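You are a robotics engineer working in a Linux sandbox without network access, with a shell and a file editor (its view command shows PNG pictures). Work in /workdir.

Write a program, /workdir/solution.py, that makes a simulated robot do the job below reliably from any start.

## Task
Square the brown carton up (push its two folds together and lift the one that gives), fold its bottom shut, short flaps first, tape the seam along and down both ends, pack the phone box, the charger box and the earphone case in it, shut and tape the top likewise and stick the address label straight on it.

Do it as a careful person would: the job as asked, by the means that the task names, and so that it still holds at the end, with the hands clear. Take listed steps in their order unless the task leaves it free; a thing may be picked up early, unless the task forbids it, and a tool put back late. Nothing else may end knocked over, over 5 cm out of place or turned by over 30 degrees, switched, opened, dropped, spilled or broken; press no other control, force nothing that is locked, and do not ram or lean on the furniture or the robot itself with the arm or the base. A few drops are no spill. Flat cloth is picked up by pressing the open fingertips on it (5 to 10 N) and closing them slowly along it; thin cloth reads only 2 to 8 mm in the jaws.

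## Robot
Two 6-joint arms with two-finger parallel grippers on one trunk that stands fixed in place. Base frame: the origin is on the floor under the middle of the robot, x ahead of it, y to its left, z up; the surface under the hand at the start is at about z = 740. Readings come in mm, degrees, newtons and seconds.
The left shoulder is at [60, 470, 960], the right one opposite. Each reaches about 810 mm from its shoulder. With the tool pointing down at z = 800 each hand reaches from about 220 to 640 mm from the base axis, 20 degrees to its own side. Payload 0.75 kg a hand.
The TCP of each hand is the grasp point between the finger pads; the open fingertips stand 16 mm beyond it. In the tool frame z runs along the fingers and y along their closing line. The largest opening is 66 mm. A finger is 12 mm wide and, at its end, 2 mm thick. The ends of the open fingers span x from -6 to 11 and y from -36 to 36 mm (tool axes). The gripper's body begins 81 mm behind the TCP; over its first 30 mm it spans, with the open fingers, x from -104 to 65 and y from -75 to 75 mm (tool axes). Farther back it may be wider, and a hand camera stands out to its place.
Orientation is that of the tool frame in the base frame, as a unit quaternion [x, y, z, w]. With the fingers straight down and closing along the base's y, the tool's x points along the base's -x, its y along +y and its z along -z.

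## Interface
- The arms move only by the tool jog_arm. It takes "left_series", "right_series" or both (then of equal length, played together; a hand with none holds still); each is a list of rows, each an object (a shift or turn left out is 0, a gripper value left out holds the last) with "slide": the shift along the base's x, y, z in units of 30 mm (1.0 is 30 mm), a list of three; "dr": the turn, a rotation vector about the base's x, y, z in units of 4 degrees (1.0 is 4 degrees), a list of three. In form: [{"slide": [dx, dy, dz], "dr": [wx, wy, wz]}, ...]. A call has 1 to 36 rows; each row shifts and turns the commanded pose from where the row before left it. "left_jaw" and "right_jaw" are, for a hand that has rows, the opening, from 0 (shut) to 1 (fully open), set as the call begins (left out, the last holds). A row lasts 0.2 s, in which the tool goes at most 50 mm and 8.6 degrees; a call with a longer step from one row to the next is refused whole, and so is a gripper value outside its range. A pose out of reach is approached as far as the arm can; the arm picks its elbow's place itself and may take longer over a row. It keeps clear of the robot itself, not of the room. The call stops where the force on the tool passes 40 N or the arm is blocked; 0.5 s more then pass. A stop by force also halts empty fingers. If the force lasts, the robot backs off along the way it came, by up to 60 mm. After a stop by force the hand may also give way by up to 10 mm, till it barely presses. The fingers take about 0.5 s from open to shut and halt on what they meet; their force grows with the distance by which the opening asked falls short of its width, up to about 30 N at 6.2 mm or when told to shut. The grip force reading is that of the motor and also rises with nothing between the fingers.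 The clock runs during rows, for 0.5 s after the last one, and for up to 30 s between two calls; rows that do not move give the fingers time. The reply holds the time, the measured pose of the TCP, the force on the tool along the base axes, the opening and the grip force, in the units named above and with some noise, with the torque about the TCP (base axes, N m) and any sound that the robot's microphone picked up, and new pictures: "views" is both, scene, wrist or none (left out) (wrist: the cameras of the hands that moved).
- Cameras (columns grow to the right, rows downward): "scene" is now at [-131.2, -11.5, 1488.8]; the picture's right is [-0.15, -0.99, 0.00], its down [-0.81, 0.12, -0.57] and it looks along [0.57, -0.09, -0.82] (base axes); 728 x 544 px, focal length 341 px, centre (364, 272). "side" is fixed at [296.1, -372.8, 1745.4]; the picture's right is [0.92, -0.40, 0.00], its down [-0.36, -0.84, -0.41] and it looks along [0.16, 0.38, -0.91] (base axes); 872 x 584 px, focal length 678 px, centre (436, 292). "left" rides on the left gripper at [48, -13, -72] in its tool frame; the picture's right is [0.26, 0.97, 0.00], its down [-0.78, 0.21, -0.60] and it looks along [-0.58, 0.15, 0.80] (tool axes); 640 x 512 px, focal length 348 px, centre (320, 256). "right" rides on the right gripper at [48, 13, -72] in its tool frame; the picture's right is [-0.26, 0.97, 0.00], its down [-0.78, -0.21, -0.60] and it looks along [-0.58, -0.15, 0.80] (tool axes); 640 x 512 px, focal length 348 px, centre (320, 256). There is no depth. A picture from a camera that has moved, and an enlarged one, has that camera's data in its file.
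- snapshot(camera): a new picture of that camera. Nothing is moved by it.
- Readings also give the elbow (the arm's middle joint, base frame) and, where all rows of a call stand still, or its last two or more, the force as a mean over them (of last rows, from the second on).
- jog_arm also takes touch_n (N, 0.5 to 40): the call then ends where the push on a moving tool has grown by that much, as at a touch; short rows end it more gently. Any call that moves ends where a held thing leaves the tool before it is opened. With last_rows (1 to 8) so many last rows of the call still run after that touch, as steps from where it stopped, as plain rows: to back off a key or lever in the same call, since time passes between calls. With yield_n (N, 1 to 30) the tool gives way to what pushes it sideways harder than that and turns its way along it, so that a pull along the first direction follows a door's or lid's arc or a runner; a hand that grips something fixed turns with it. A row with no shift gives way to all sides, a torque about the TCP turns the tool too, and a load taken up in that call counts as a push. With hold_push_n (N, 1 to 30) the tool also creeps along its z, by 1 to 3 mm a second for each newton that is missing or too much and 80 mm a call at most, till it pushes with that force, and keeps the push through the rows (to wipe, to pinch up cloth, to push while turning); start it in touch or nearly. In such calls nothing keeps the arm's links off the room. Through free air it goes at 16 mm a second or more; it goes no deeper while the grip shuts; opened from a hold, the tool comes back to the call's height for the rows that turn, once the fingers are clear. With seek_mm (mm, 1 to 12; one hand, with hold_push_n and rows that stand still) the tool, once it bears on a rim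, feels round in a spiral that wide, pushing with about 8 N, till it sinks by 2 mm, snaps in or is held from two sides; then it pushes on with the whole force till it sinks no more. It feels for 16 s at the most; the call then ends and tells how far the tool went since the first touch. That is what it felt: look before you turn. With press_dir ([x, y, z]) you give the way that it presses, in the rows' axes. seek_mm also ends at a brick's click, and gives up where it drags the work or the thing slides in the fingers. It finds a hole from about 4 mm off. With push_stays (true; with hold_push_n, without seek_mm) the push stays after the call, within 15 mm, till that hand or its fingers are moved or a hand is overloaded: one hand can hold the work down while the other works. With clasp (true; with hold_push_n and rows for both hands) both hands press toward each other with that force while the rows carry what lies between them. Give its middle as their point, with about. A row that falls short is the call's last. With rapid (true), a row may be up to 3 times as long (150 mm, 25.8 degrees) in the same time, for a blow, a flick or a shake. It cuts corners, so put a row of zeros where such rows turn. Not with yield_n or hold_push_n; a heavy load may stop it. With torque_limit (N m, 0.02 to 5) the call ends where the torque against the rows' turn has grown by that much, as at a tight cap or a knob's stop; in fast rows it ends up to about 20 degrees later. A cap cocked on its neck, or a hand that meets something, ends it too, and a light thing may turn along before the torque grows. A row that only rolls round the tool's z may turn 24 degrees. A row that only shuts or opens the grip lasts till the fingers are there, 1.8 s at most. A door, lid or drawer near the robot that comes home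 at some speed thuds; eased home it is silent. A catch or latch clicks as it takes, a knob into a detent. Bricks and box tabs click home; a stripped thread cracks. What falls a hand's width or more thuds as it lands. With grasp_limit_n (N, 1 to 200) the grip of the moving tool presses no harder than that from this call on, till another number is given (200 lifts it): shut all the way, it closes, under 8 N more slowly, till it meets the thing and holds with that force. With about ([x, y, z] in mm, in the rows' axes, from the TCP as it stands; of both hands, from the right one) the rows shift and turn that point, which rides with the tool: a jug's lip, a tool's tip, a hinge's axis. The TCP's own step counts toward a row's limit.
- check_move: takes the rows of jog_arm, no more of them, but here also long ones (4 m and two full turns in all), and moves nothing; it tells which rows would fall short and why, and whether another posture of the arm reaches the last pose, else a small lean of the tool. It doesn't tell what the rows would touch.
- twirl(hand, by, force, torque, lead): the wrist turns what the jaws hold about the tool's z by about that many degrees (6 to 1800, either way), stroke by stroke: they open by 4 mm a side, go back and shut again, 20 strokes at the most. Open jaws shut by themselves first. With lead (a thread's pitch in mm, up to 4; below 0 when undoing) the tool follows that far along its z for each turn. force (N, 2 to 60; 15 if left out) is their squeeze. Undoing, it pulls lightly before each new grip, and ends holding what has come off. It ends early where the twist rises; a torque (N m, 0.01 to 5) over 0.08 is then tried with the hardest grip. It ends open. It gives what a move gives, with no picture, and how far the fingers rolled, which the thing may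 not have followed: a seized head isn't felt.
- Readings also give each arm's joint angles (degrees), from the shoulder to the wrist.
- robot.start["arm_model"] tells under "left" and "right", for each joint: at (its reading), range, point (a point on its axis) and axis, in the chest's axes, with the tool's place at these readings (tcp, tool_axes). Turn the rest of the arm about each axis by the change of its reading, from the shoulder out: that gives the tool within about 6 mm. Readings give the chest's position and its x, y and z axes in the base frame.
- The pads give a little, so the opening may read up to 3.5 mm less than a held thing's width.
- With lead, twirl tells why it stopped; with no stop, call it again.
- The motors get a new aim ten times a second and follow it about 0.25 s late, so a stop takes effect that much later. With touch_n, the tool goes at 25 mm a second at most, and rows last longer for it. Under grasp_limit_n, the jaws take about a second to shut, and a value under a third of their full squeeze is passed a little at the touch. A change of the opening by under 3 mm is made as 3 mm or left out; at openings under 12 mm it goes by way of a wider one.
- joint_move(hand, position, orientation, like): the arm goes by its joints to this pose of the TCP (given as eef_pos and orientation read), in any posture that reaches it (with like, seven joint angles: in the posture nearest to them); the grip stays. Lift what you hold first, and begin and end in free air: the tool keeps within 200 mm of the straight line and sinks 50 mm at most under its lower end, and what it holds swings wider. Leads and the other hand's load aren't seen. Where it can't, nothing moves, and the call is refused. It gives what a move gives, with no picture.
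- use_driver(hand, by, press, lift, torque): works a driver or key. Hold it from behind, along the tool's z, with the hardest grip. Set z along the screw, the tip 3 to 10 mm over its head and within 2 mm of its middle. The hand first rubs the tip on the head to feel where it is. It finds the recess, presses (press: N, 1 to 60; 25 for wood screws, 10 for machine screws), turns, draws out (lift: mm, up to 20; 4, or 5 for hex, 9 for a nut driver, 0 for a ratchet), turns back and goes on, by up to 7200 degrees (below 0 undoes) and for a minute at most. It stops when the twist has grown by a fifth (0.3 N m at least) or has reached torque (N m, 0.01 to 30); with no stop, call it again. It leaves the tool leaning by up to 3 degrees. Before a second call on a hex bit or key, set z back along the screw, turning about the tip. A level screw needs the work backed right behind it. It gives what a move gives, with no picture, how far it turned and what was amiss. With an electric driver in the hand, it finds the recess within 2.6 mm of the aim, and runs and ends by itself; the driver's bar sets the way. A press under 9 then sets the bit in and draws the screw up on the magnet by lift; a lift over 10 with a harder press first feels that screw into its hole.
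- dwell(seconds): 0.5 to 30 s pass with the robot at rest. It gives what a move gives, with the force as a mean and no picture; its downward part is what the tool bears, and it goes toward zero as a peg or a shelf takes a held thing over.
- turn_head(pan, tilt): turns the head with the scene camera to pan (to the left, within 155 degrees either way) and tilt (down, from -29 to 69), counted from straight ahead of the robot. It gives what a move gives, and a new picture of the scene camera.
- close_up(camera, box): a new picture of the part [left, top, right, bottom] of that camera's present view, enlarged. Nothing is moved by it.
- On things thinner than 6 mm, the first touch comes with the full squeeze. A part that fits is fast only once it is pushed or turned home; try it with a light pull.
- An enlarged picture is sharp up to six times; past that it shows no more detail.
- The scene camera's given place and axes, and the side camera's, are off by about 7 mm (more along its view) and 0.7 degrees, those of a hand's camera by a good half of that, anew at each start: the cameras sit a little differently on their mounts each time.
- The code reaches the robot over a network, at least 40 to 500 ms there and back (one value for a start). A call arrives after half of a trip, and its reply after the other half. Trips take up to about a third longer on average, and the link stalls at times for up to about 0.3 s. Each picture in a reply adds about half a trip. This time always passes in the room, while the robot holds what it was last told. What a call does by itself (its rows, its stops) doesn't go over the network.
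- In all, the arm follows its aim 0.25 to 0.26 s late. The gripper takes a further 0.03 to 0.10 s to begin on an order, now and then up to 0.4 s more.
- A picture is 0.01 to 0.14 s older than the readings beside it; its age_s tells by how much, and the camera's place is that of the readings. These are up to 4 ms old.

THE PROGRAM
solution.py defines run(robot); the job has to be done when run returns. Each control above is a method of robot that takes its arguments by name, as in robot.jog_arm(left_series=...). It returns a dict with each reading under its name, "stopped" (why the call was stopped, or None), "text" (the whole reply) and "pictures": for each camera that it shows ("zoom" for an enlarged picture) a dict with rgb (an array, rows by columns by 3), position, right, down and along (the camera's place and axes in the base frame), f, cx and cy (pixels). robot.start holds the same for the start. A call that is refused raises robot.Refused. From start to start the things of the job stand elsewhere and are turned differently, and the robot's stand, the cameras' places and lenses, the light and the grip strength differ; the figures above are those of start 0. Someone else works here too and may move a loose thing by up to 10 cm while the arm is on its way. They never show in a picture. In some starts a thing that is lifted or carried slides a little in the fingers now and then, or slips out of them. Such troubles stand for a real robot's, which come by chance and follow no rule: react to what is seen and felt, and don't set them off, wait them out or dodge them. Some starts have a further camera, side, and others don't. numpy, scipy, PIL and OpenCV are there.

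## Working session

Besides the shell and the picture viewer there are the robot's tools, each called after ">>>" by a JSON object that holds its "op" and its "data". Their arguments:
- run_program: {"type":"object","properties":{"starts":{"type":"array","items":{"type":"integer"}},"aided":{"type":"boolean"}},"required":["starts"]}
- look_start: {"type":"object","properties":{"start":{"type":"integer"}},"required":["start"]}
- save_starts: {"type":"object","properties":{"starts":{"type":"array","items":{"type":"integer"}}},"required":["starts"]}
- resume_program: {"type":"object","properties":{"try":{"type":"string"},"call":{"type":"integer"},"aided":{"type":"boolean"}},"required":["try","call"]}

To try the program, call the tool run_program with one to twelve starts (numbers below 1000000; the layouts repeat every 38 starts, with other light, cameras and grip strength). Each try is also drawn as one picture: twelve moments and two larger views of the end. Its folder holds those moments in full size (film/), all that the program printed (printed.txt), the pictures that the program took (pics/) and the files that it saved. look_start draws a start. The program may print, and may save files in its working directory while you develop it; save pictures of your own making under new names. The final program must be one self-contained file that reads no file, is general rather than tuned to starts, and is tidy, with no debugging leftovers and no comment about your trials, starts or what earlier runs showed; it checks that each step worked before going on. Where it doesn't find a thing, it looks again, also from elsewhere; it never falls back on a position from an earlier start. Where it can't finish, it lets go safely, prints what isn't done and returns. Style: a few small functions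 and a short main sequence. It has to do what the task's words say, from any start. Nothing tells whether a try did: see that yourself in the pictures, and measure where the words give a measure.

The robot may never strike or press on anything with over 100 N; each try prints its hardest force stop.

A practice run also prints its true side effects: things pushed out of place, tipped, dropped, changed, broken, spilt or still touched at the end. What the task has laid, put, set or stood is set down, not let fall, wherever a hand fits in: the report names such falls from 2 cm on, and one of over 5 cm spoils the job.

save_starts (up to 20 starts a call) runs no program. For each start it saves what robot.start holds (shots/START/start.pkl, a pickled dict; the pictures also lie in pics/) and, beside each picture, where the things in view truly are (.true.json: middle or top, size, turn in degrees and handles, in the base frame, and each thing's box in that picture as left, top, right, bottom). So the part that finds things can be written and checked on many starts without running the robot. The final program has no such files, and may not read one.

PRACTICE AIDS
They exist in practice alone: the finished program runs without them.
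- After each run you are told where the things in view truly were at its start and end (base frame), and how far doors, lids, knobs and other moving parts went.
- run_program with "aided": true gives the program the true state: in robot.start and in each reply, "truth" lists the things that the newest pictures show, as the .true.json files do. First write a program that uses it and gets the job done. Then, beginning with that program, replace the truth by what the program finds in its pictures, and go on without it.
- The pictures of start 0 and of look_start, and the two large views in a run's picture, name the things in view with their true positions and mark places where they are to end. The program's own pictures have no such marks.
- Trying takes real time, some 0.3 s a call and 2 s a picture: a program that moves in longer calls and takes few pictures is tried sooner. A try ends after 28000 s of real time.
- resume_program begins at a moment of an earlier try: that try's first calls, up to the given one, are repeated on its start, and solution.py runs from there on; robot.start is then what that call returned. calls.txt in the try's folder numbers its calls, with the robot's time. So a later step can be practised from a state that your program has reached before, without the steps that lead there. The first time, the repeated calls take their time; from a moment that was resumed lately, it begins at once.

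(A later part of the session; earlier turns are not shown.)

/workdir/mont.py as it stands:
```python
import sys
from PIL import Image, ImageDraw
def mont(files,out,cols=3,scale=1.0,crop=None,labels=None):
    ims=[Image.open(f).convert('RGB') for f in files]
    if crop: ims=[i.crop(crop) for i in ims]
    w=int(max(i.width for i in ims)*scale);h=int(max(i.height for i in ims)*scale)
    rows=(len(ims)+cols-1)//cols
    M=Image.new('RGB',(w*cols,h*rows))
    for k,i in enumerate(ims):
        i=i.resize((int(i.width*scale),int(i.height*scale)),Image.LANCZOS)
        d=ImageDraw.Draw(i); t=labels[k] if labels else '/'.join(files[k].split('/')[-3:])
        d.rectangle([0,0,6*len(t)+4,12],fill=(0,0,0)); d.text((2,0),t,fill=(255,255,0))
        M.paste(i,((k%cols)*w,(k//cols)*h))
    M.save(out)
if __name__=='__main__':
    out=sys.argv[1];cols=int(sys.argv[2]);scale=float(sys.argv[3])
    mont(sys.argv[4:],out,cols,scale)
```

>>> {"op": "run_program", "data": {"starts": [1,3,12,19,7,36,22,34], "aided": true}}

```text
start 1: the program ran to its end; ended at 2154 s after 850 calls; force stops 0; side effects: none; picture: runs/134_start1/film.png
truly, at the start (base frame, mm): brown carton middle [386.0, -165.0, 742.0], turned -80.0 degrees; phone box middle [320.0, 109.0, 757.0], turned -91.0 degrees; brown carton inside top [344.0, -172.0, 818.0], turned -80.0 degrees; charger box middle [411.0, 189.0, 757.0], turned 90.0 degrees; earphone case middle [487.0, 89.0, 752.0], turned 59.0 degrees; address label middle [611.0, 140.0, 815.0], turned -71.0 degrees; brown carton left bottom flap middle [299.0, -144.0, 748.0], turned to 0.0 degrees (shut 90.0, open 0.0); brown carton left wall middle [380.0, -130.0, 748.0], turned to 2.0 degrees (shut 90.0, open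 0.0); brown carton front bottom flap middle [301.0, -180.0, 742.0], turned to 0.0 degrees (shut 90.0, open 0.0); brown carton left top flap middle [461.0, -116.0, 748.0], turned to 0.0 degrees (shut 90.0, open 0.0); brown carton front top flap middle [471.0, -150.0, 742.0], turned to 0.0 degrees (shut 90.0, open 0.0); brown carton back bottom flap middle [327.0, -327.0, 751.0], turned to 0.0 degrees (shut 90.0, open 0.0); brown carton back wall middle [412.0, -313.0, 751.0], turned to 178.0 degrees (shut 90.0, open 0.0); brown carton back top flap middle [497.0, -298.0, 751.0], turned to 0.0 degrees (shut 90.0, open 0.0); yellow test lead middle [325.0, 386.0, 743.0]; label feeder middle [635.0, 148.0, 777.0], turned -71.0 degrees
truly, at the end (base frame, mm): brown carton middle [317.0, -161.0, 790.0], turned 136.0 degrees; phone box middle [420.0, -99.0, 764.0], turned 134.0 degrees; charger box middle [352.0, -144.0, 763.0], turned 45.0 degrees; earphone case middle [393.0, -84.0, 792.0], turned 136.0 degrees; address label middle [341.0, -122.0, 840.0], turned -135.0 degrees; yellow banana plug middle [303.0, 533.0, 746.0], turned 0.0 degrees; yellow banana plug middle [347.0, 533.0, 746.0], turned 0.0 degrees; white usb plug middle [408.0, 531.0, 744.0], turned 0.0 degrees; yellow test lead middle [325.0, 386.0, 743.0]; white usb plug middle [452.0, 531.0, 744.0], turned 0.0 degrees; white test lead middle [430.0, 389.0, 742.0]; blue tape gun middle [499.0, -478.0, 769.0], turned -18.0 degrees
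truly, parts that move: brown carton left bottom flap turns from 90 (shut) to 0 (open) degrees: 0 at the start, 0 to 150.8 on the way, 89.7 at the end; brown carton left wall turns from 90 (shut) to 0 (open) degrees: 2 at the start, 2 to 135 on the way, 87.7 at the end; brown carton front bottom flap turns from 90 (shut) to 0 (open) degrees: 0 at the start, -2.6 to 90.4 on the way, 90 at the end; brown carton left top flap turns from 90 (shut) to 0 (open) degrees: 0 at the start, 0 to 132 on the way, 90 at the end; brown carton front top flap turns from 90 (shut) to 0 (open) degrees: 0 at the start, -63.8 to 90.4 on the way, 90.3 at the end; brown carton back bottom flap turns from 90 (shut) to 0 (open) degrees: 0 at the start, -19.2 to 90.5 on the way, 90 at the end; brown carton back wall turns from 90 (shut) to 0 (open) degrees: 178 at the start, 45 to 178 on the way, 92.3 at the end; brown carton back top flap turns from 90 (shut) to 0 (open) degrees: 0 at the start, -62 to 90.5 on the way, 90.3 at the end
STOP 97 stopped in row 4 (left hand): the held thing left the tool; the commanded pose is now the measured one
RETRY 652 the tape gun is not in the hand sight_gun:1932 < tape_seam:2026 < seal:2081
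849 box [365 -105] 136 2 [82 90 95 92] 43 e [0 1] 0 th 88 [-14 0 5 2]
label [-8 2 -1]

start 3: the program ran to its end; ended at 1542 s after 675 calls; force stops 0; side effects: none; picture: runs/134_start3/film.png
truly, at the start (base frame, mm): brown carton middle [414.0, -165.0, 742.0], turned -112.0 degrees; phone box middle [313.0, 61.0, 757.0], turned -97.0 degrees; brown carton inside top [375.0, -149.0, 818.0], turned -112.0 degrees; charger box middle [404.0, 64.0, 757.0], turned 92.0 degrees; earphone case middle [502.0, 84.0, 752.0], turned 42.0 degrees; address label middle [591.0, 87.0, 815.0], turned -91.0 degrees; brown carton left wall middle [427.0, -133.0, 748.0], turned to 2.0 degrees (shut 90.0, open 0.0); brown carton left bottom flap middle [351.0, -101.0, 748.0], turned to 0.0 degrees (shut 90.0, open 0.0); brown carton front bottom flap middle [334.0, -132.0, 742.0], turned to 0.0 degrees (shut 90.0, open 0.0); brown carton back wall middle [356.0, -304.0, 751.0], turned to 178.0 degrees (shut 90.0, open 0.0); brown carton back bottom flap middle [277.0, -271.0, 751.0], turned to 0.0 degrees (shut 90.0, open 0.0); brown carton left top flap middle [503.0, -164.0, 748.0], turned to 0.0 degrees (shut 90.0, open 0.0); brown carton front top flap middle [493.0, -198.0, 742.0], turned to 0.0 degrees (shut 90.0, open 0.0); brown carton back top flap middle [436.0, -337.0, 751.0], turned to 0.0 degrees (shut 90.0, open 0.0); yellow test lead middle [325.0, 336.0, 743.0]; white test lead middle [430.0, 339.0, 742.0]
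truly, at the end (base frame, mm): brown carton middle [312.0, -145.0, 790.0], turned 134.0 degrees; phone box middle [417.0, -83.0, 764.0], turned 131.0 degrees; brown carton inside top [366.0, -91.0, 748.0], turned 134.0 degrees; charger box middle [348.0, -125.0, 763.0], turned 44.0 degrees; earphone case middle [390.0, -73.0, 793.0], turned 43.0 degrees; address label middle [343.0, -104.0, 840.0], turned -135.0 degrees; yellow banana plug middle [303.0, 483.0, 746.0], turned 0.0 degrees; yellow banana plug middle [347.0, 483.0, 746.0], turned 0.0 degrees; white usb plug middle [408.0, 481.0, 744.0], turned 0.0 degrees; white usb plug middle [452.0, 481.0, 744.0], turned 0.0 degrees; yellow test lead middle [325.0, 336.0, 743.0]; blue tape gun middle [519.0, -568.0, 769.0], turned -1.0 degrees; white test lead middle [430.0, 339.0, 742.0]; bench meter middle [600.0, 600.0, 790.0], turned -90.0 degrees
truly, parts that move: brown carton left wall turns from 90 (shut) to 0 (open) degrees: 2 at the start, 2 to 135 on the way, 87.5 at the end; brown carton left bottom flap turns from 90 (shut) to 0 (open) degrees: 0 at the start, 0 to 150.6 on the way, 89.7 at the end; brown carton front bottom flap turns from 90 (shut) to 0 (open) degrees: 0 at the start, -6.5 to 90.4 on the way, 90 at the end; brown carton back wall turns from 90 (shut) to 0 (open) degrees: 178 at the start, 45 to 178 on the way, 92.5 at the end; brown carton back bottom flap turns from 90 (shut) to 0 (open) degrees: 0 at the start, -23.4 to 90.5 on the way, 90 at the end; brown carton left top flap turns from 90 (shut) to 0 (open) degrees: 0 at the start, -0.5 to 132.9 on the way, 90 at the end; brown carton front top flap turns from 90 (shut) to 0 (open) degrees: 0 at the start, -62.5 to 90.4 on the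 way, 90.3 at the end; brown carton back top flap turns from 90 (shut) to 0 (open) degrees: 0 at the start, -60.6 to 90.5 on the way, 90.3 at the end
674 box [366 -91] 134 2 [85 88 88 90] 45 e [-1 0] 0 th 88 [-10 -2 -2 0]
label [-1 4 0]

start 12: the program ran to its end; ended at 1519 s after 664 calls; force stops 0; side effects: none; picture: runs/134_start12/film.png
truly, at the start (base frame, mm): brown carton middle [430.0, -95.0, 742.0], turned -90.0 degrees; phone box middle [304.0, 194.0, 757.0], turned -86.0 degrees; brown carton inside top [388.0, -95.0, 818.0], turned -90.0 degrees; charger box middle [416.0, 84.0, 757.0], turned -28.0 degrees; earphone case middle [504.0, 57.0, 752.0], turned 77.0 degrees; address label middle [585.0, 130.0, 815.0], turned -90.0 degrees; brown carton left bottom flap middle [348.0, -60.0, 748.0], turned to 0.0 degrees (shut 90.0, open 0.0); brown carton front bottom flap middle [344.0, -95.0, 742.0], turned to 0.0 degrees (shut 90.0, open 0.0); brown carton left wall middle [430.0, -60.0, 748.0], turned to 2.0 degrees (shut 90.0, open 0.0); brown carton back bottom flap middle [344.0, -245.0, 751.0], turned to 0.0 degrees (shut 90.0, open 0.0); brown carton back wall middle [430.0, -245.0, 751.0], turned to 178.0 degrees (shut 90.0, open 0.0); brown carton left top flap middle [512.0, -60.0, 748.0], turned to 0.0 degrees (shut 90.0, open 0.0); brown carton front top flap middle [516.0, -95.0, 742.0], turned to 0.0 degrees (shut 90.0, open 0.0); brown carton back top flap middle [516.0, -245.0, 751.0], turned to 0.0 degrees (shut 90.0, open 0.0); label feeder middle [611.0, 130.0, 777.0], turned -90.0 degrees; yellow test lead middle [325.0, 386.0, 743.0]
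truly, at the end (base frame, mm): brown carton middle [320.0, -159.0, 790.0], turned 138.0 degrees; phone box middle [422.0, -91.0, 764.0], turned -44.0 degrees; brown carton inside top [372.0, -102.0, 748.0], turned 138.0 degrees; charger box middle [359.0, -140.0, 763.0], turned 46.0 degrees; earphone case middle [392.0, -80.0, 792.0], turned 138.0 degrees; address label middle [346.0, -118.0, 840.0], turned -132.0 degrees; yellow banana plug middle [303.0, 533.0, 746.0], turned 0.0 degrees; yellow banana plug middle [347.0, 533.0, 746.0], turned 0.0 degrees; white usb plug middle [408.0, 531.0, 744.0], turned 0.0 degrees; yellow test lead middle [325.0, 386.0, 743.0]; white usb plug middle [452.0, 531.0, 744.0], turned 0.0 degrees; blue tape gun middle [477.0, -487.0, 769.0], turned 10.0 degrees; white test lead middle [430.0, 389.0, 742.0]
truly, parts that move: brown carton left bottom flap turns from 90 (shut) to 0 (open) degrees: 0 at the start, 0 to 151.2 on the way, 89.7 at the end; brown carton front bottom flap turns from 90 (shut) to 0 (open) degrees: 0 at the start, -4.2 to 90.4 on the way, 90 at the end; brown carton left wall turns from 90 (shut) to 0 (open) degrees: 2 at the start, 2 to 135 on the way, 87.5 at the end; brown carton back bottom flap turns from 90 (shut) to 0 (open) degrees: 0 at the start, -17.2 to 90.5 on the way, 90 at the end; brown carton back wall turns from 90 (shut) to 0 (open) degrees: 178 at the start, 45 to 178 on the way, 92.5 at the end; brown carton left top flap turns from 90 (shut) to 0 (open) degrees: 0 at the start, 0 to 132 on the way, 90 at the end; brown carton front top flap turns from 90 (shut) to 0 (open) degrees: 0 at the start, -61 to 90.4 on the way, 90.3 at the end; brown carton back top flap turns from 90 (shut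) to 0 (open) degrees: 0 at the start, -61.5 to 90.5 on the way, 90.3 at the end
RETRY 420 the earphone case is out of reach pack_good:1494
663 box [371 -103] 138 3 [79 89 86 88] 35 e [-1 0] 0 th 88 [-16 -1 -4 -2]
label [-4 2 0]

start 19: the program ran to its end; ended at 1431 s after 591 calls; force stops 0; side effects: none; picture: runs/134_start19/film.png
truly, at the start (base frame, mm): brown carton middle [470.0, -66.0, 742.0], turned -89.0 degrees; phone box middle [420.0, 130.0, 757.0], turned -88.0 degrees; brown carton inside top [428.0, -67.0, 818.0], turned -89.0 degrees; charger box middle [480.0, 246.0, 757.0], turned 89.0 degrees; earphone case middle [592.0, 250.0, 752.0], turned 88.0 degrees; address label middle [685.0, 130.0, 815.0], turned -90.0 degrees; brown carton left bottom flap middle [387.0, -33.0, 748.0], turned to 0.0 degrees (shut 90.0, open 0.0); brown carton front bottom flap middle [384.0, -68.0, 742.0], turned to 0.0 degrees (shut 90.0, open 0.0); brown carton back bottom flap middle [387.0, -218.0, 751.0], turned to 0.0 degrees (shut 90.0, open 0.0); brown carton left wall middle [469.0, -31.0, 748.0], turned to 2.0 degrees (shut 90.0, open 0.0); brown carton back wall middle [473.0, -216.0, 751.0], turned to 178.0 degrees (shut 90.0, open 0.0); yellow test lead middle [425.0, 387.0, 743.0]; brown carton left top flap middle [551.0, -29.0, 748.0], turned to 0.0 degrees (shut 90.0, open 0.0); brown carton front top flap middle [556.0, -64.0, 742.0], turned to 0.0 degrees (shut 90.0, open 0.0); brown carton back top flap middle [559.0, -214.0, 751.0], turned to 0.0 degrees (shut 90.0, open 0.0); white test lead middle [530.0, 389.0, 742.0]
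truly, at the end (base frame, mm): brown carton middle [347.0, -143.0, 790.0], turned 135.0 degrees; phone box middle [445.0, -76.0, 764.0], turned -47.0 degrees; brown carton inside top [401.0, -88.0, 748.0], turned 135.0 degrees; charger box middle [383.0, -125.0, 763.0], turned 44.0 degrees; earphone case middle [421.0, -63.0, 793.0], turned 53.0 degrees; address label middle [377.0, -100.0, 840.0], turned -135.0 degrees; yellow banana plug middle [403.0, 534.0, 746.0], turned 0.0 degrees; yellow banana plug middle [447.0, 534.0, 746.0], turned 0.0 degrees; yellow test lead middle [425.0, 387.0, 743.0]; white usb plug middle [508.0, 532.0, 744.0], turned 0.0 degrees; blue tape gun middle [571.0, -495.0, 769.0], turned 7.0 degrees; white usb plug middle [552.0, 531.0, 744.0], turned 0.0 degrees; white test lead middle [530.0, 389.0, 742.0]
truly, parts that move: brown carton left bottom flap turns from 90 (shut) to 0 (open) degrees: 0 at the start, -0.2 to 149.8 on the way, 89.7 at the end; brown carton front bottom flap turns from 90 (shut) to 0 (open) degrees: 0 at the start, -5.5 to 90.4 on the way, 90 at the end; brown carton back bottom flap turns from 90 (shut) to 0 (open) degrees: 0 at the start, -22.7 to 90.5 on the way, 90 at the end; brown carton left wall turns from 90 (shut) to 0 (open) degrees: 2 at the start, 2 to 135 on the way, 87.5 at the end; brown carton back wall turns from 90 (shut) to 0 (open) degrees: 178 at the start, 45 to 178 on the way, 92.5 at the end; brown carton left top flap turns from 90 (shut) to 0 (open) degrees: 0 at the start, -1.8 to 132.9 on the way, 90 at the end; brown carton front top flap turns from 90 (shut) to 0 (open) degrees: 0 at the start, -62.1 to 90.4 on the way, 90.3 at the end; brown carton back top flap turns from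 90 (shut) to 0 (open) degrees: 0 at the start, -60.8 to 90.5 on the way, 90.3 at the end
590 box [399 -93] 135 2 [84 89 106 90] 39 e [-4 0] 0 th 88 [-12 -1 16 -1]
label [-2 6 0]

start 7: the program ran to its end; ended at 1573 s after 670 calls; force stops 0; side effects: none; picture: runs/134_start7/film.png
truly, at the start (base frame, mm): brown carton middle [413.0, -63.0, 742.0], turned -54.0 degrees; phone box middle [307.0, 148.0, 757.0], turned -93.0 degrees; brown carton inside top [378.0, -88.0, 818.0], turned -54.0 degrees; charger box middle [534.0, 250.0, 757.0], turned 63.0 degrees; earphone case middle [401.0, 192.0, 752.0], turned 71.0 degrees; address label middle [629.0, 109.0, 815.0], turned -72.0 degrees; brown carton left bottom flap middle [325.0, -83.0, 748.0], turned to 0.0 degrees (shut 90.0, open 0.0); brown carton front bottom flap middle [342.0, -114.0, 742.0], turned to 0.0 degrees (shut 90.0, open 0.0); brown carton left wall middle [392.0, -35.0, 748.0], turned to 2.0 degrees (shut 90.0, open 0.0); brown carton left top flap middle [459.0, 13.0, 748.0], turned to 0.0 degrees (shut 90.0, open 0.0); brown carton front top flap middle [483.0, -13.0, 742.0], turned to 0.0 degrees (shut 90.0, open 0.0); brown carton back bottom flap middle [430.0, -235.0, 751.0], turned to 0.0 degrees (shut 90.0, open 0.0); brown carton back wall middle [500.0, -185.0, 751.0], turned to 178.0 degrees (shut 90.0, open 0.0); yellow test lead middle [325.0, 386.0, 743.0]; brown carton back top flap middle [570.0, -135.0, 751.0], turned to 0.0 degrees (shut 90.0, open 0.0); white test lead middle [430.0, 389.0, 742.0]
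truly, at the end (base frame, mm): brown carton middle [318.0, -162.0, 790.0], turned 137.0 degrees; phone box middle [417.0, -92.0, 764.0], turned -46.0 degrees; brown carton inside top [370.0, -105.0, 748.0], turned 137.0 degrees; charger box middle [353.0, -141.0, 763.0], turned 44.0 degrees; earphone case middle [393.0, -84.0, 793.0], turned 46.0 degrees; address label middle [347.0, -122.0, 840.0], turned -132.0 degrees; yellow banana plug middle [303.0, 533.0, 746.0], turned 0.0 degrees; yellow banana plug middle [347.0, 533.0, 746.0], turned 0.0 degrees; white usb plug middle [408.0, 531.0, 744.0], turned 0.0 degrees; yellow test lead middle [325.0, 386.0, 743.0]; white usb plug middle [452.0, 531.0, 744.0], turned 0.0 degrees; white test lead middle [430.0, 389.0, 742.0]
truly, parts that move: brown carton left bottom flap turns from 90 (shut) to 0 (open) degrees: 0 at the start, 0 to 151 on the way, 89.7 at the end; brown carton front bottom flap turns from 90 (shut) to 0 (open) degrees: 0 at the start, -6.9 to 90.4 on the way, 90 at the end; brown carton left wall turns from 90 (shut) to 0 (open) degrees: 2 at the start, 2 to 135 on the way, 87.4 at the end; brown carton left top flap turns from 90 (shut) to 0 (open) degrees: 0 at the start, 0 to 132.9 on the way, 90 at the end; brown carton front top flap turns from 90 (shut) to 0 (open) degrees: 0 at the start, -61.3 to 90.4 on the way, 90.3 at the end; brown carton back bottom flap turns from 90 (shut) to 0 (open) degrees: 0 at the start, -24.4 to 90.5 on the way, 90 at the end; brown carton back wall turns from 90 (shut) to 0 (open) degrees: 178 at the start, 45 to 178 on the way, 92.6 at the end; brown carton back top flap turns from 90 (shut) to 0 (open) degrees: 0 at the start, -62 to 90.5 on the way,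 90.3 at the end
RETRY 519 the tape gun is not in the hand sight_gun:1932 < tape_seam:2026 < seal:2081
669 box [371 -102] 137 2 [80 84 103 86] 38 e [-1 2] 0 th 87 [-15 -6 13 -4]
label [-1 1 1]

start 36: the program ran to its end; ended at 1396 s after 611 calls; force stops 0; side effects: none; picture: runs/134_start36/film.png
truly, at the start (base frame, mm): brown carton middle [454.0, -115.0, 742.0], turned -103.0 degrees; phone box middle [310.0, 105.0, 757.0], turned -91.0 degrees; brown carton inside top [414.0, -105.0, 818.0], turned -103.0 degrees; charger box middle [466.0, 160.0, 757.0], turned 110.0 degrees; earphone case middle [405.0, 70.0, 752.0], turned 170.0 degrees; address label middle [604.0, 99.0, 815.0], turned -119.0 degrees; brown carton front bottom flap middle [370.0, -95.0, 742.0], turned to 0.0 degrees (shut 90.0, open 0.0); brown carton back bottom flap middle [336.0, -241.0, 751.0], turned to 0.0 degrees (shut 90.0, open 0.0); brown carton left bottom flap middle [382.0, -62.0, 748.0], turned to 0.0 degrees (shut 90.0, open 0.0); brown carton back wall middle [420.0, -261.0, 751.0], turned to 178.0 degrees (shut 90.0, open 0.0); brown carton left wall middle [463.0, -81.0, 748.0], turned to 2.0 degrees (shut 90.0, open 0.0); brown carton left top flap middle [543.0, -100.0, 748.0], turned to 0.0 degrees (shut 90.0, open 0.0); brown carton front top flap middle [538.0, -135.0, 742.0], turned to 0.0 degrees (shut 90.0, open 0.0); brown carton back top flap middle [503.0, -281.0, 751.0], turned to 0.0 degrees (shut 90.0, open 0.0); yellow test lead middle [325.0, 386.0, 743.0]
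truly, at the end (base frame, mm): brown carton middle [316.0, -161.0, 790.0], turned 137.0 degrees; phone box middle [417.0, -93.0, 764.0], turned -46.0 degrees; charger box middle [351.0, -141.0, 763.0], turned 44.0 degrees; earphone case middle [394.0, -85.0, 793.0], turned -133.0 degrees; address label middle [341.0, -121.0, 840.0], turned -133.0 degrees; yellow banana plug middle [303.0, 533.0, 746.0], turned 0.0 degrees; yellow banana plug middle [347.0, 533.0, 746.0], turned 0.0 degrees; white usb plug middle [408.0, 531.0, 744.0], turned 0.0 degrees; yellow test lead middle [325.0, 386.0, 743.0]; white usb plug middle [452.0, 531.0, 744.0], turned 0.0 degrees; white test lead middle [430.0, 389.0, 742.0]; blue tape gun middle [486.0, -480.0, 769.0], turned 29.0 degrees
truly, parts that move: brown carton front bottom flap turns from 90 (shut) to 0 (open) degrees: 0 at the start, -5.3 to 90.4 on the way, 90 at the end; brown carton back bottom flap turns from 90 (shut) to 0 (open) degrees: 0 at the start, -25.9 to 90.5 on the way, 90 at the end; brown carton left bottom flap turns from 90 (shut) to 0 (open) degrees: 0 at the start, 0 to 150.7 on the way, 89.7 at the end; brown carton back wall turns from 90 (shut) to 0 (open) degrees: 178 at the start, 45 to 178 on the way, 92.6 at the end; brown carton left wall turns from 90 (shut) to 0 (open) degrees: 2 at the start, 2 to 135 on the way, 87.4 at the end; brown carton left top flap turns from 90 (shut) to 0 (open) degrees: 0 at the start, -0.3 to 132.9 on the way, 90 at the end; brown carton front top flap turns from 90 (shut) to 0 (open) degrees: 0 at the start, -61.1 to 90.4 on the way, 90.3 at the end; brown carton back top flap turns from 90 (shut) to 0 (open) degrees: 0 at the start, -59.1 to 90.5 on the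 way, 90.3 at the end
610 box [372 -103] 137 2 [84 89 95 90] 42 e [2 1] 0 th 87 [-12 -2 5 0]
label [-6 2 0]

start 22: the program ran to its end; ended at 1519 s after 624 calls; force stops 0; side effects: none; picture: runs/134_start22/film.png
truly, at the start (base frame, mm): brown carton middle [430.0, -195.0, 742.0], turned -90.0 degrees; phone box middle [374.0, 99.0, 757.0], turned -13.0 degrees; brown carton inside top [388.0, -195.0, 818.0], turned -90.0 degrees; charger box middle [511.0, 106.0, 757.0], turned 5.0 degrees; earphone case middle [399.0, -17.0, 752.0], turned 113.0 degrees; address label middle [585.0, 30.0, 815.0], turned -90.0 degrees; brown carton back bottom flap middle [344.0, -345.0, 751.0], turned to 0.0 degrees (shut 90.0, open 0.0); brown carton back wall middle [430.0, -345.0, 751.0], turned to 178.0 degrees (shut 90.0, open 0.0); brown carton front bottom flap middle [344.0, -195.0, 742.0], turned to 0.0 degrees (shut 90.0, open 0.0); brown carton left bottom flap middle [348.0, -160.0, 748.0], turned to 0.0 degrees (shut 90.0, open 0.0); brown carton left wall middle [430.0, -160.0, 748.0], turned to 2.0 degrees (shut 90.0, open 0.0); brown carton back top flap middle [516.0, -345.0, 751.0], turned to 0.0 degrees (shut 90.0, open 0.0); brown carton front top flap middle [516.0, -195.0, 742.0], turned to 0.0 degrees (shut 90.0, open 0.0); brown carton left top flap middle [512.0, -160.0, 748.0], turned to 0.0 degrees (shut 90.0, open 0.0); yellow test lead middle [325.0, 286.0, 743.0]; white test lead middle [430.0, 289.0, 742.0]
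truly, at the end (base frame, mm): brown carton middle [325.0, -158.0, 790.0], turned 137.0 degrees; phone box middle [425.0, -95.0, 764.0], turned 135.0 degrees; brown carton inside top [377.0, -102.0, 748.0], turned 137.0 degrees; charger box middle [359.0, -140.0, 763.0], turned 45.0 degrees; earphone case middle [402.0, -82.0, 793.0], turned -133.0 degrees; address label middle [352.0, -116.0, 840.0], turned -133.0 degrees; yellow banana plug middle [303.0, 433.0, 746.0], turned 0.0 degrees; yellow banana plug middle [347.0, 433.0, 746.0], turned 0.0 degrees; white usb plug middle [408.0, 431.0, 744.0], turned 0.0 degrees; blue tape gun middle [473.0, -591.0, 769.0], turned 7.0 degrees; white usb plug middle [452.0, 431.0, 744.0], turned 0.0 degrees; yellow test lead middle [325.0, 286.0, 743.0]; bench meter middle [600.0, 550.0, 790.0], turned -90.0 degrees; white test lead middle [430.0, 289.0, 742.0]
truly, parts that move: brown carton back bottom flap turns from 90 (shut) to 0 (open) degrees: 0 at the start, -22.4 to 90.5 on the way, 90 at the end; brown carton back wall turns from 90 (shut) to 0 (open) degrees: 178 at the start, 45 to 178 on the way, 92.5 at the end; brown carton front bottom flap turns from 90 (shut) to 0 (open) degrees: 0 at the start, -6.9 to 90.4 on the way, 90 at the end; brown carton left bottom flap turns from 90 (shut) to 0 (open) degrees: 0 at the start, 0 to 150.9 on the way, 89.7 at the end; brown carton left wall turns from 90 (shut) to 0 (open) degrees: 2 at the start, 2 to 135 on the way, 87.5 at the end; brown carton back top flap turns from 90 (shut) to 0 (open) degrees: 0 at the start, -60 to 90.5 on the way, 90.3 at the end; brown carton front top flap turns from 90 (shut) to 0 (open) degrees: 0 at the start, -63.7 to 90.4 on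 the way, 90.3 at the end; brown carton left top flap turns from 90 (shut) to 0 (open) degrees: 0 at the start, -0.1 to 132.9 on the way, 90 at the end
623 box [370 -104] 136 2 [80 89 93 85] 37 e [-1 0] -1 th 88 [-15 -1 3 -5]
label [-4 4 0]

start 34: the program ran to its end; ended at 1187 s after 415 calls; force stops 1, the hardest at 42 N; side effects: none; picture: runs/134_start34/film.png
truly, at the start (base frame, mm): brown carton middle [430.0, -195.0, 742.0], turned -90.0 degrees; phone box middle [320.0, 30.0, 757.0], turned -88.0 degrees; brown carton inside top [388.0, -195.0, 818.0], turned -90.0 degrees; charger box middle [433.0, 0.0, 757.0], turned -85.0 degrees; earphone case middle [607.0, -78.0, 752.0], turned 124.0 degrees; address label middle [585.0, 30.0, 815.0], turned -90.0 degrees; brown carton left bottom flap middle [348.0, -160.0, 748.0], turned to 0.0 degrees (shut 90.0, open 0.0); brown carton front bottom flap middle [344.0, -195.0, 742.0], turned to 0.0 degrees (shut 90.0, open 0.0); brown carton left wall middle [430.0, -160.0, 748.0], turned to 2.0 degrees (shut 90.0, open 0.0); brown carton back bottom flap middle [344.0, -345.0, 751.0], turned to 0.0 degrees (shut 90.0, open 0.0); brown carton back wall middle [430.0, -345.0, 751.0], turned to 178.0 degrees (shut 90.0, open 0.0); brown carton left top flap middle [512.0, -160.0, 748.0], turned to 0.0 degrees (shut 90.0, open 0.0); brown carton front top flap middle [516.0, -195.0, 742.0], turned to 0.0 degrees (shut 90.0, open 0.0); brown carton back top flap middle [516.0, -345.0, 751.0], turned to 0.0 degrees (shut 90.0, open 0.0); yellow test lead middle [325.0, 287.0, 743.0]; white test lead middle [430.0, 289.0, 742.0]
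truly, at the end (base frame, mm): brown carton middle [313.0, -143.0, 790.0], turned 137.0 degrees; phone box middle [323.0, 142.0, 757.0], turned 0.0 degrees; brown carton inside top [366.0, -87.0, 748.0], turned 137.0 degrees; charger box middle [497.0, 130.0, 757.0], turned -180.0 degrees; earphone case middle [426.0, 79.0, 752.0], turned 111.0 degrees; address label middle [585.0, 30.0, 815.0], turned -90.0 degrees; yellow banana plug middle [303.0, 434.0, 746.0], turned 0.0 degrees; yellow banana plug middle [347.0, 434.0, 746.0], turned 0.0 degrees; white usb plug middle [408.0, 432.0, 744.0], turned 0.0 degrees; white usb plug middle [452.0, 431.0, 744.0], turned 0.0 degrees; blue tape gun middle [473.0, -591.0, 769.0], turned 6.0 degrees; yellow test lead middle [325.0, 287.0, 743.0]; bench meter middle [600.0, 550.0, 790.0], turned -90.0 degrees; brown carton front top flap middle [313.0, -143.0, 876.0], turned to -0.3 degrees (shut 90.0, open 0.0); white test lead middle [430.0, 289.0, 742.0]; brown carton left top flap middle [445.0, -161.0, 872.0], turned to 0.0 degrees (shut 90.0, open 0.0)
truly, parts that move: brown carton left bottom flap turns from 90 (shut) to 0 (open) degrees: 0 at the start, -1.5 to 149.7 on the way, 90.7 at the end; brown carton front bottom flap turns from 90 (shut) to 0 (open) degrees: 0 at the start, -6.9 to 90.4 on the way, 90.2 at the end; brown carton left wall turns from 90 (shut) to 0 (open) degrees: 2 at the start, 2 to 135 on the way, 87.4 at the end; brown carton back bottom flap turns from 90 (shut) to 0 (open) degrees: 0 at the start, -21 to 90.3 on the way, 90.2 at the end; brown carton back wall turns from 90 (shut) to 0 (open) degrees: 178 at the start, 45 to 178 on the way, 92.6 at the end; brown carton left top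 flap turns from 90 (shut) to 0 (open) degrees: 0 at the start, 0 to 0 on the way, 0 at the end; brown carton front top flap turns from 90 (shut) to 0 (open) degrees: 0 at the start, -2 to 2.5 on the way, -0.3 at the end; brown carton back top flap turns from 90 (shut) to 0 (open) degrees: 0 at the start, -1.6 to 3.5 on the way, 1 at the end
STOP 377 stopped in row 1 (left hand): the force on the tool passed its limit at 42 N (the readings are from after the 
RETRY 377 stopped in row 1 (left hand): the force on the tool passed i settle:387 < reach:391 < spread_long_flaps:1708 < pack_good:1489
RETRY 390 the carton is nowhere to be seen make_sure:992 < find_box:1083 < find_carton:2230 < look_again:2239
RETRY 401 the carton is nowhere to be seen make_sure:992 < find_box:1083 < find_carton:2230 < look_again:2239
RETRY 412 the carton is nowhere to be seen make_sure:992 < find_box:1083 < find_carton:2230 < look_again:2239
FAIL 415 pack the phone box
  412 at l [280 519 1059] lag [0 1 1] [7 2 4] 66 r [278 -516 1073] lag [2 -4 -13] [2 0 1] 66
FAIL 415 pack the phone box
```

```bash
cd /workdir; cat lg.sh; ./lg.sh 134 34 345 420 | cut -c1-190; grep -h " gun \[" runs/134_start*/log.txt | cut -c1-100; ./lg.sh 134 12 410 428 | cut -c1-160
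```

```text
#!/bin/bash
# lg.sh run start [from-regex] [to-regex]
f=$(ls -d /workdir/runs/$1_start$2)/log.txt
sed -n "/${3:-.}/,/${4:-NEVER}/p" $f | grep -v "^  [0-9]* \[" | cut -c1-150
312 gun [1 -6 2 1 -1 -1] 35 e [2 0 1]
641 gun [0 -1 0 16 11 -15] 11 e [-14 9 -3]
643 gun [-1 2 -1 16 -10 -7] 11 e [-15 -16 -3]
645 gun [0 0 0 15 10 -11] 9 e [-14 8 -2]
726 gun [2 -6 0 2 4 -4] 32 e [2 2 2]
259 gun [3 -1 -1 1 4 6] 42 e [2 3 0]
549 gun [2 1 -1 1 2 8] 36 e [2 2 -2]
56 find tape gun [-6 -3 -1] 43 1
219 gun [-2 -2 1 4 5 5] 34 e [2 4 1]
484 gun [0 -3 0 1 1 5] 33 e [-3 -3 2]
56 find tape gun [-6 1 -1] 55 1
243 gun [0 -10 1 4 -5 0] 40 e [5 9 -3]
523 gun [-1 -9 1 4 -4 0] 38 e [5 8 1]
284 gun [1 -12 0 4 4 0] 33 e [3 2 1]
567 gun [0 -10 0 4 9 -1] 29 e [3 4 0]
56 find tape gun [3 -5 0] 47 1
293 gun [0 -1 0 3 -3 6] 34 e [-1 2 2]
230 gun [0 -2 0 3 2 -1] 38 e [1 4 -1]
505 gun [0 0 1 2 2 4] 35 e [2 3 -2]
222 gun [-1 -9 0 1 -3 -3] 40 e [1 0 1]
508 gun [0 -13 0 -3 -3 2] 19 e [0 -2 -4]
510 gun [0 -14 -1 -3 -2 2] 19 e [0 -2 -3]
512 gun [0 -14 -1 -3 -2 2] 19 e [0 -2 -4]
566 gun [-1 -7 0 5 -2 1] 35 e [0 -2 1]
```

```bash
cd /workdir && python3 mont.py tmp/a.png 3 0.9 runs/134_start34/film/0[89]*.png runs/134_start34/film/1*.png $(ls runs/134_start34/pics/*zoom.png | tail -n 2)
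```

```text
(no output)
```

View /workdir/tmp/a.png

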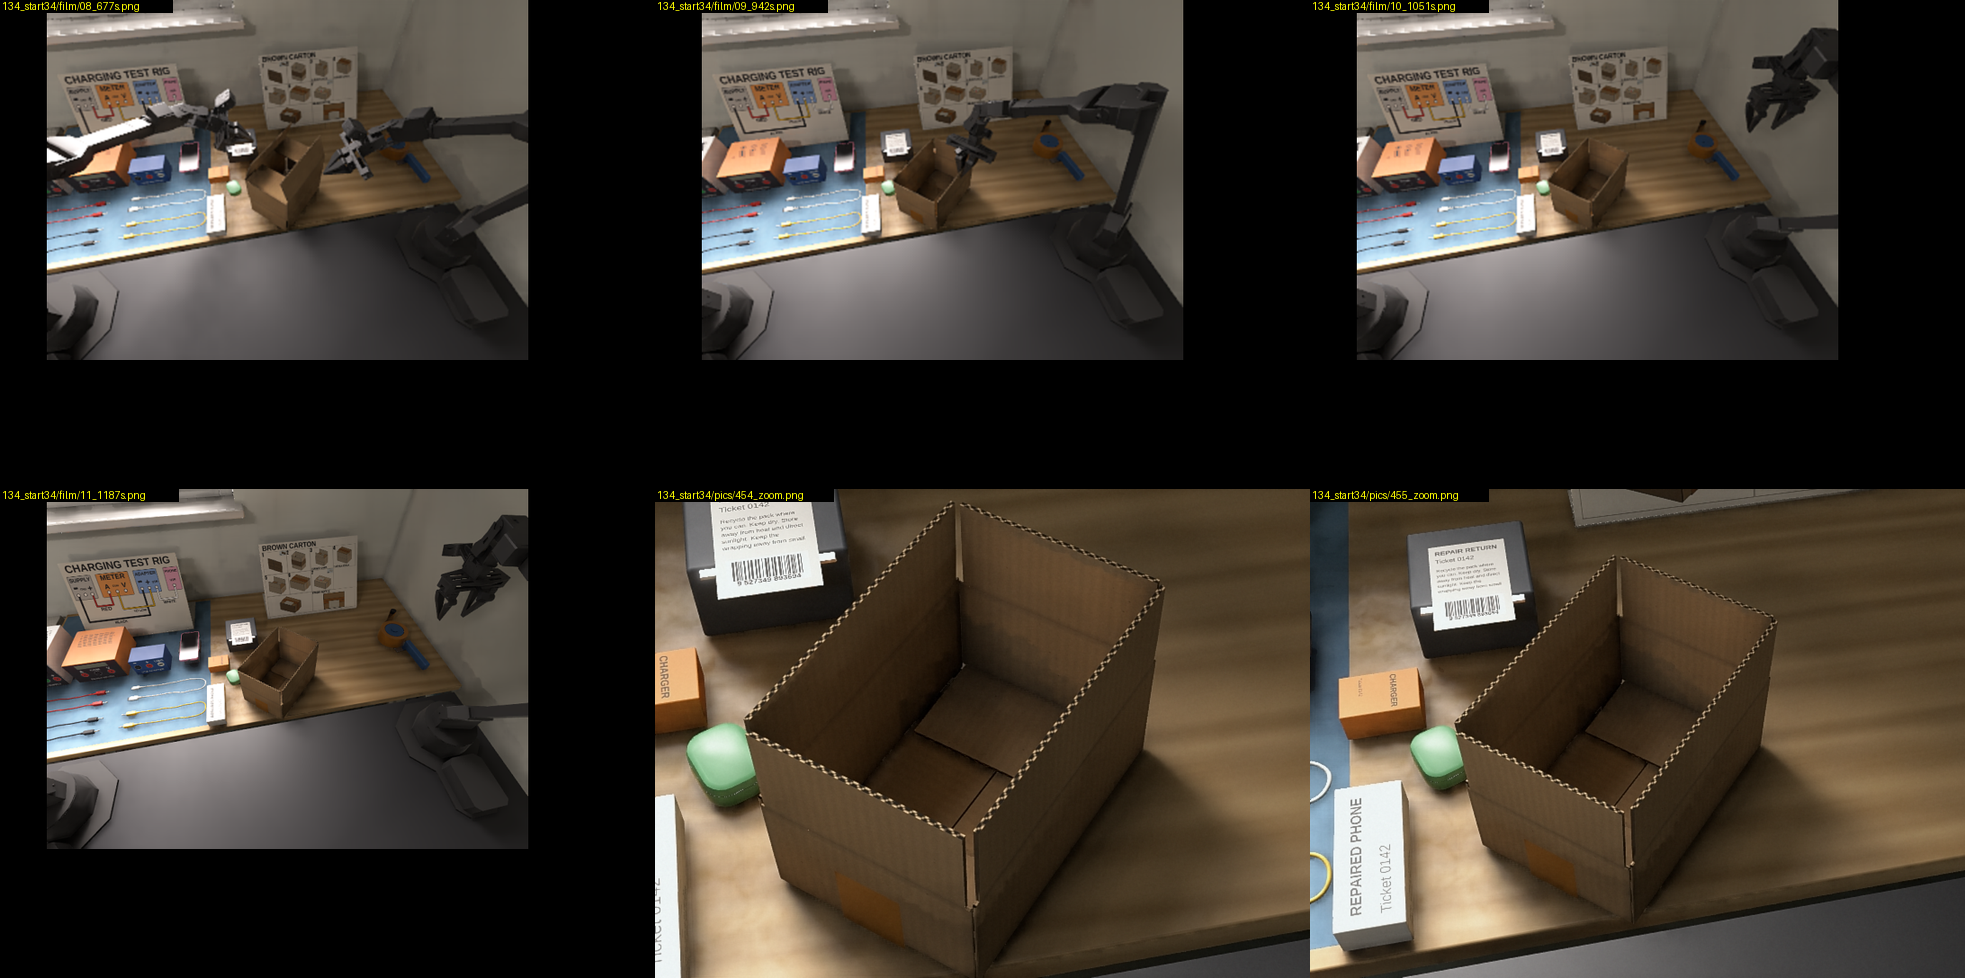

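```bash
cd /workdir && ./lg.sh 134 34 "== .* turn it" | head -50; ./lg.sh 134 12 "== .* pack the ear" "== .* shut" | head -30; grep -n "gun\|STOP\|RETRY" runs/134_start1/log.txt | cut -c1-170 | tail -22; grep -A12 "^RETRY 652" runs/134_start1/log.txt | cut -c1-170
```

```text
== 351 turn it over 884s
  356 near l [349 31 855] lag [3 -1 -1] [6 -7 -7] 44 r [395 -228 853] lag [1 1 1] [8 0 -5] 44
  357 clasp [428 -50 864] 132 90 l [-1 -2 -1] [-6 15 2] 45 r [-4 5 1] [-3 -11 2] 45
  359 low [293 -66 806] 64 91 l [0 -2 -2] [-3 9 4] 44 r [3 -1 2] [-4 -8 2] 45
  360 down [297 -67 790] 64 90 l [-5 0 -9] [-7 16 10] 45 r [-1 0 -3] [-6 -9 8] 45
  361 free [298 -66 790] 64 90 l [0 1 -5] [-1 -1 -7] 44 r [2 -1 -1] [-1 0 -6] 44
363 box [378 -99] 64 2 [-1 -1 2 41] 33 e [1 -2] 0 th 87 [-1 -1 2 40]
== 363 pack the phone box 925s
  369 drawn [0 -1 0 1] th 87 [370 -86] 137 r [-1 0 -1] 11
STOP 377 stopped in row 1 (left hand): the force on the tool passed its limit at 42 N (the readings are from after the 
Trouble: stopped in row 1 (left hand): the force on the tool passed its limit at 42 N (the readings are from after the stop); the commanded pose is no
RETRY 377 stopped in row 1 (left hand): the force on the tool passed i settle:387 < reach:391 < spread_long_flaps:1708 < pack_good:1489
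  377 at l [366 -52 905] lag [0 0 0] [-2 7 -1] 0 r [341 -161 881] lag [0 0 0] [-1 -1 0] 3
383 box [388 -77] 50 2 [10 1 -2 37] 13 e [16 8] -87 th 87 [10 2 -2 36]
383 box [368 -34] 50 -4 [45 -1 -2 75] 25 e [-3 51] -87 th 87 [45 -1 -2 74]
384 box [387 -78] 49 1 [34 2 15 38] 13 e [16 7] -88 th 87 [33 2 15 37]
384 box [419 -41] 49 -4 [67 2 91 38] 18 e [48 44] -88 th 87 [66 2 91 37]
387 box [366 -90] 68 3 [-2 83 2 88] 7 e [-5 -5] -69 th 87 [-2 83 2 87]
387 box [369 -33] 50 -3 [46 1 1 74] 14 e [-3 52] -87 th 87 [46 2 1 73]
387 box [363 -88] 69 1 [-1 96 2 85] 11 e [-8 -3] -68 th 87 [-2 97 2 84]
387 box [419 -79] 51 -4 [39 69 -1 45] 22 e [48 6] -86 th 87 [38 69 -1 44]
390 box [371 -87] 64 5 [0 78 2 90] 5 e [0 -2] -73 th 87 [0 78 2 89]
390 box [368 -34] 51 -4 [82 1 -2 73] 12 e [-3 51] -86 th 87 [81 1 -2 72]
390 box [406 -80] 51 3 [3 -2 2 40] 10 e [34 5] -86 th 87 [2 -2 2 39]
390 box [322 -91] 50 -4 [-2 -1 47 70] 20 e [-49 -6] -87 th 87 [-3 -1 47 69]
Trouble: the carton is nowhere to be seen
RETRY 390 the carton is nowhere to be seen make_sure:992 < find_box:1083 < find_carton:2230 < look_again:2239
  390 at l [279 520 1058] lag [1 0 2] [7 1 5] 66 r [278 -517 1073] lag [2 -3 -13] [3 0 0] 66
394 box [388 -77] 50 2 [10 1 -3 37] 13 e [16 8] -87 th 87 [10 2 -3 36]
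394 box [368 -34] 50 -4 [45 -1 -2 75] 25 e [-4 51] -87 th 87 [45 -1 -2 74]
395 box [387 -78] 49 1 [34 2 15 38] 13 e [16 7] -88 th 87 [33 2 15 37]
395 box [419 -41] 49 -4 [66 2 91 38] 18 e [48 44] -88 th 87 [66 2 91 37]
398 box [363 -90] 69 2 [-2 77 3 90] 7 e [-8 -5] -68 th 87 [-2 78 3 89]
398 box [368 -33] 50 -4 [38 -1 -2 51] 14 e [-3 52] -87 th 87 [38 -1 -2 50]
398 box [364 -90] 69 2 [-2 92 2 91] 12 e [-8 -5] -68 th 87 [-2 92 2 90]
398 box [460 -104] 97 -3 [90 29 3 82] 13 e [89 -19] -40 th 87 [89 30 3 81]
401 box [366 -83] 67 0 [1 65 3 88] 7 e [-6 2] -70 th 87 [1 65 3 87]
401 box [324 -90] 51 -5 [-2 -2 42 74] 13 e [-47 -5] -86 th 87 [-3 -2 42 73]
401 box [406 -78] 48 2 [70 -1 1 38] 11 e [35 7] -89 th 87 [70 -1 1 37]
401 box [323 -91] 50 -4 [3 -1 46 70] 19 e [-49 -6] -87 th 87 [2 -1 46 69]
Trouble: the carton is nowhere to be seen
RETRY 401 the carton is nowhere to be seen make_sure:992 < find_box:1083 < find_carton:2230 < look_again:2239
  401 at l [279 519 1060] lag [1 1 0] [7 1 4] 66 r [278 -517 1072] lag [2 -3 -12] [3 0 1] 66
405 box [388 -77] 50 2 [10 2 -3 38] 13 e [17 8] -87 th 87 [10 2 -3 37]
405 box [368 -34] 50 -4 [45 -1 -2 75] 26 e [-3 51] -87 th 87 [45 -1 -2 74]
406 box [388 -77] 49 2 [35 2 -3 38] 12 e [16 8] -88 th 87 [34 2 -3 37]
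406 box [419 -41] 49 -4 [66 2 91 38] 18 e [48 44] -88 th 87 [66 2 91 37]
409 box [363 -90] 69 2 [-2 77 3 87] 7 e [-8 -5] -68 th 87 [-2 78 3 86]
409 box [369 -33] 50 -4 [39 1 -2 75] 13 e [-3 52] -87 th 87 [38 2 -2 74]
409 box [366 -90] 68 3 [-2 94 3 91] 10 e [-6 -5] -69 th 87 [-3 95 3 90]
== 404 pack the earphone case 962s
407 confirm earp l True [0 0 -1] 47
412 confirm earp l False [0 100 -2] 3
415 box [365 -81] 136 2 [0 -31 0 -31] 45 e [-1 0] 0 th 87 [0 0 0 0]
420 find earphone case [-1 0 -2] 32 1
Trouble: the earphone case is out of reach
RETRY 420 the earphone case is out of reach pack_good:1494
  420 at l [277 517 1064] lag [3 3 -4] [6 1 4] 66 r [273 -516 1060] lag [7 -4 0] [0 0 1] 30
424 box [365 -81] 136 2 [0 -31 0 -31] 45 e [-1 0] 0 th 87 [0 0 0 0]
425 find earphone case [-1 0 -1] 30 1
427 confirm earp l True [2 -1 2] 43
430 confirm earp l True [1 0 -3] 49
439 box [365 -81] 136 2 [0 -31 0 -31] 48 e [-1 0] 0 th 87 [0 0 0 0]
  443 0 earph [-14 10 872] tilt 4 box [-1 0] [0 -31 0 -30] lag [0 -1 0] 57
  444 in earph [-5 29 801] tilt 13 box [-1 0] [0 -31 0 -30] lag [0 1 -2] 57
  446 out earph [-4 30 792] tilt 3 box [-1 0] [0 -31 0 -30] lag [1 -1 1] 66
448 box [365 -81] 136 2 [0 -31 0 -31] 44 e [-1 0] 0 th 87 [0 0 0 0]
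  449 inside earphone case scene 242
== 449 shut and tape its top 1045s
10:STOP 97 stopped in row 4 (left hand): the held thing left the tool; the commanded pose is now the measured one
45:312 gun [1 -6 2 1 -1 -1] 35 e [2 0 1]
151:641 gun [0 -1 0 16 11 -15] 11 e [-14 9 -3]
152:643 gun [-1 2 -1 16 -10 -7] 11 e [-15 -16 -3]
153:645 gun [0 0 0 15 10 -11] 9 e [-14 8 -2]
154:Trouble: the tape gun is not in the hand
155:RETRY 652 the tape gun is not in the hand sight_gun:1932 < tape_seam:2026 < seal:2081
176:726 gun [2 -6 0 2 4 -4] 32 e [2 2 2]
RETRY 652 the tape gun is not in the hand sight_gun:1932 < tape_seam:2026 < seal:2081
  652 at l [279 510 1067] lag [1 10 -7] [3 0 1] 66 r [394 -530 817] lag [-2 -1 0] [7 -2 -5] 60
657 box [365 -105] 136 3 [92 54 92 53] 55 e [-1 1] 0 th 88 [-4 1 3 0]
658 fallen [408 -531 769] 13 1 [412 -532 769] 14 0
  667 gripped r [457 -519 751] lag [0 0 0] [-5 1 2] 22
  668 slid [496 -479 769] -19 0 [402 -465 769] hand [446 -481 750] [2 2 0] [7 -3 -1] 22
672 fallen [397 -464 769] -19 1 [401 -465 769] -19 0
673 box [365 -105] 136 3 [93 54 90 53] 54 e [-1 1] 0 th 88 [-3 0 2 0]
  678 before [96 53 89 53] th 88 [365 -106] 136 l [1 1 -2] 5 r [1 -1 0] 10
  679 66 [96 67 89 63] th 88 [365 -106] 136 l [2 2 -3] 6 r [3 0 1] 11
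  680 78 [96 81 90 80] th 88 [365 -106] 136 l [-1 1 2] 6 r [2 -3 3] 6
  681 90 [96 90 90 90] th 88 [365 -106] 136 l [0 2 -1] 10 r [2 -1 -1] 11
  682 pressed [96 90 91 90] th 88 [365 -106] 136 l [-1 2 0] 17 r [1 -2 0] 17
```

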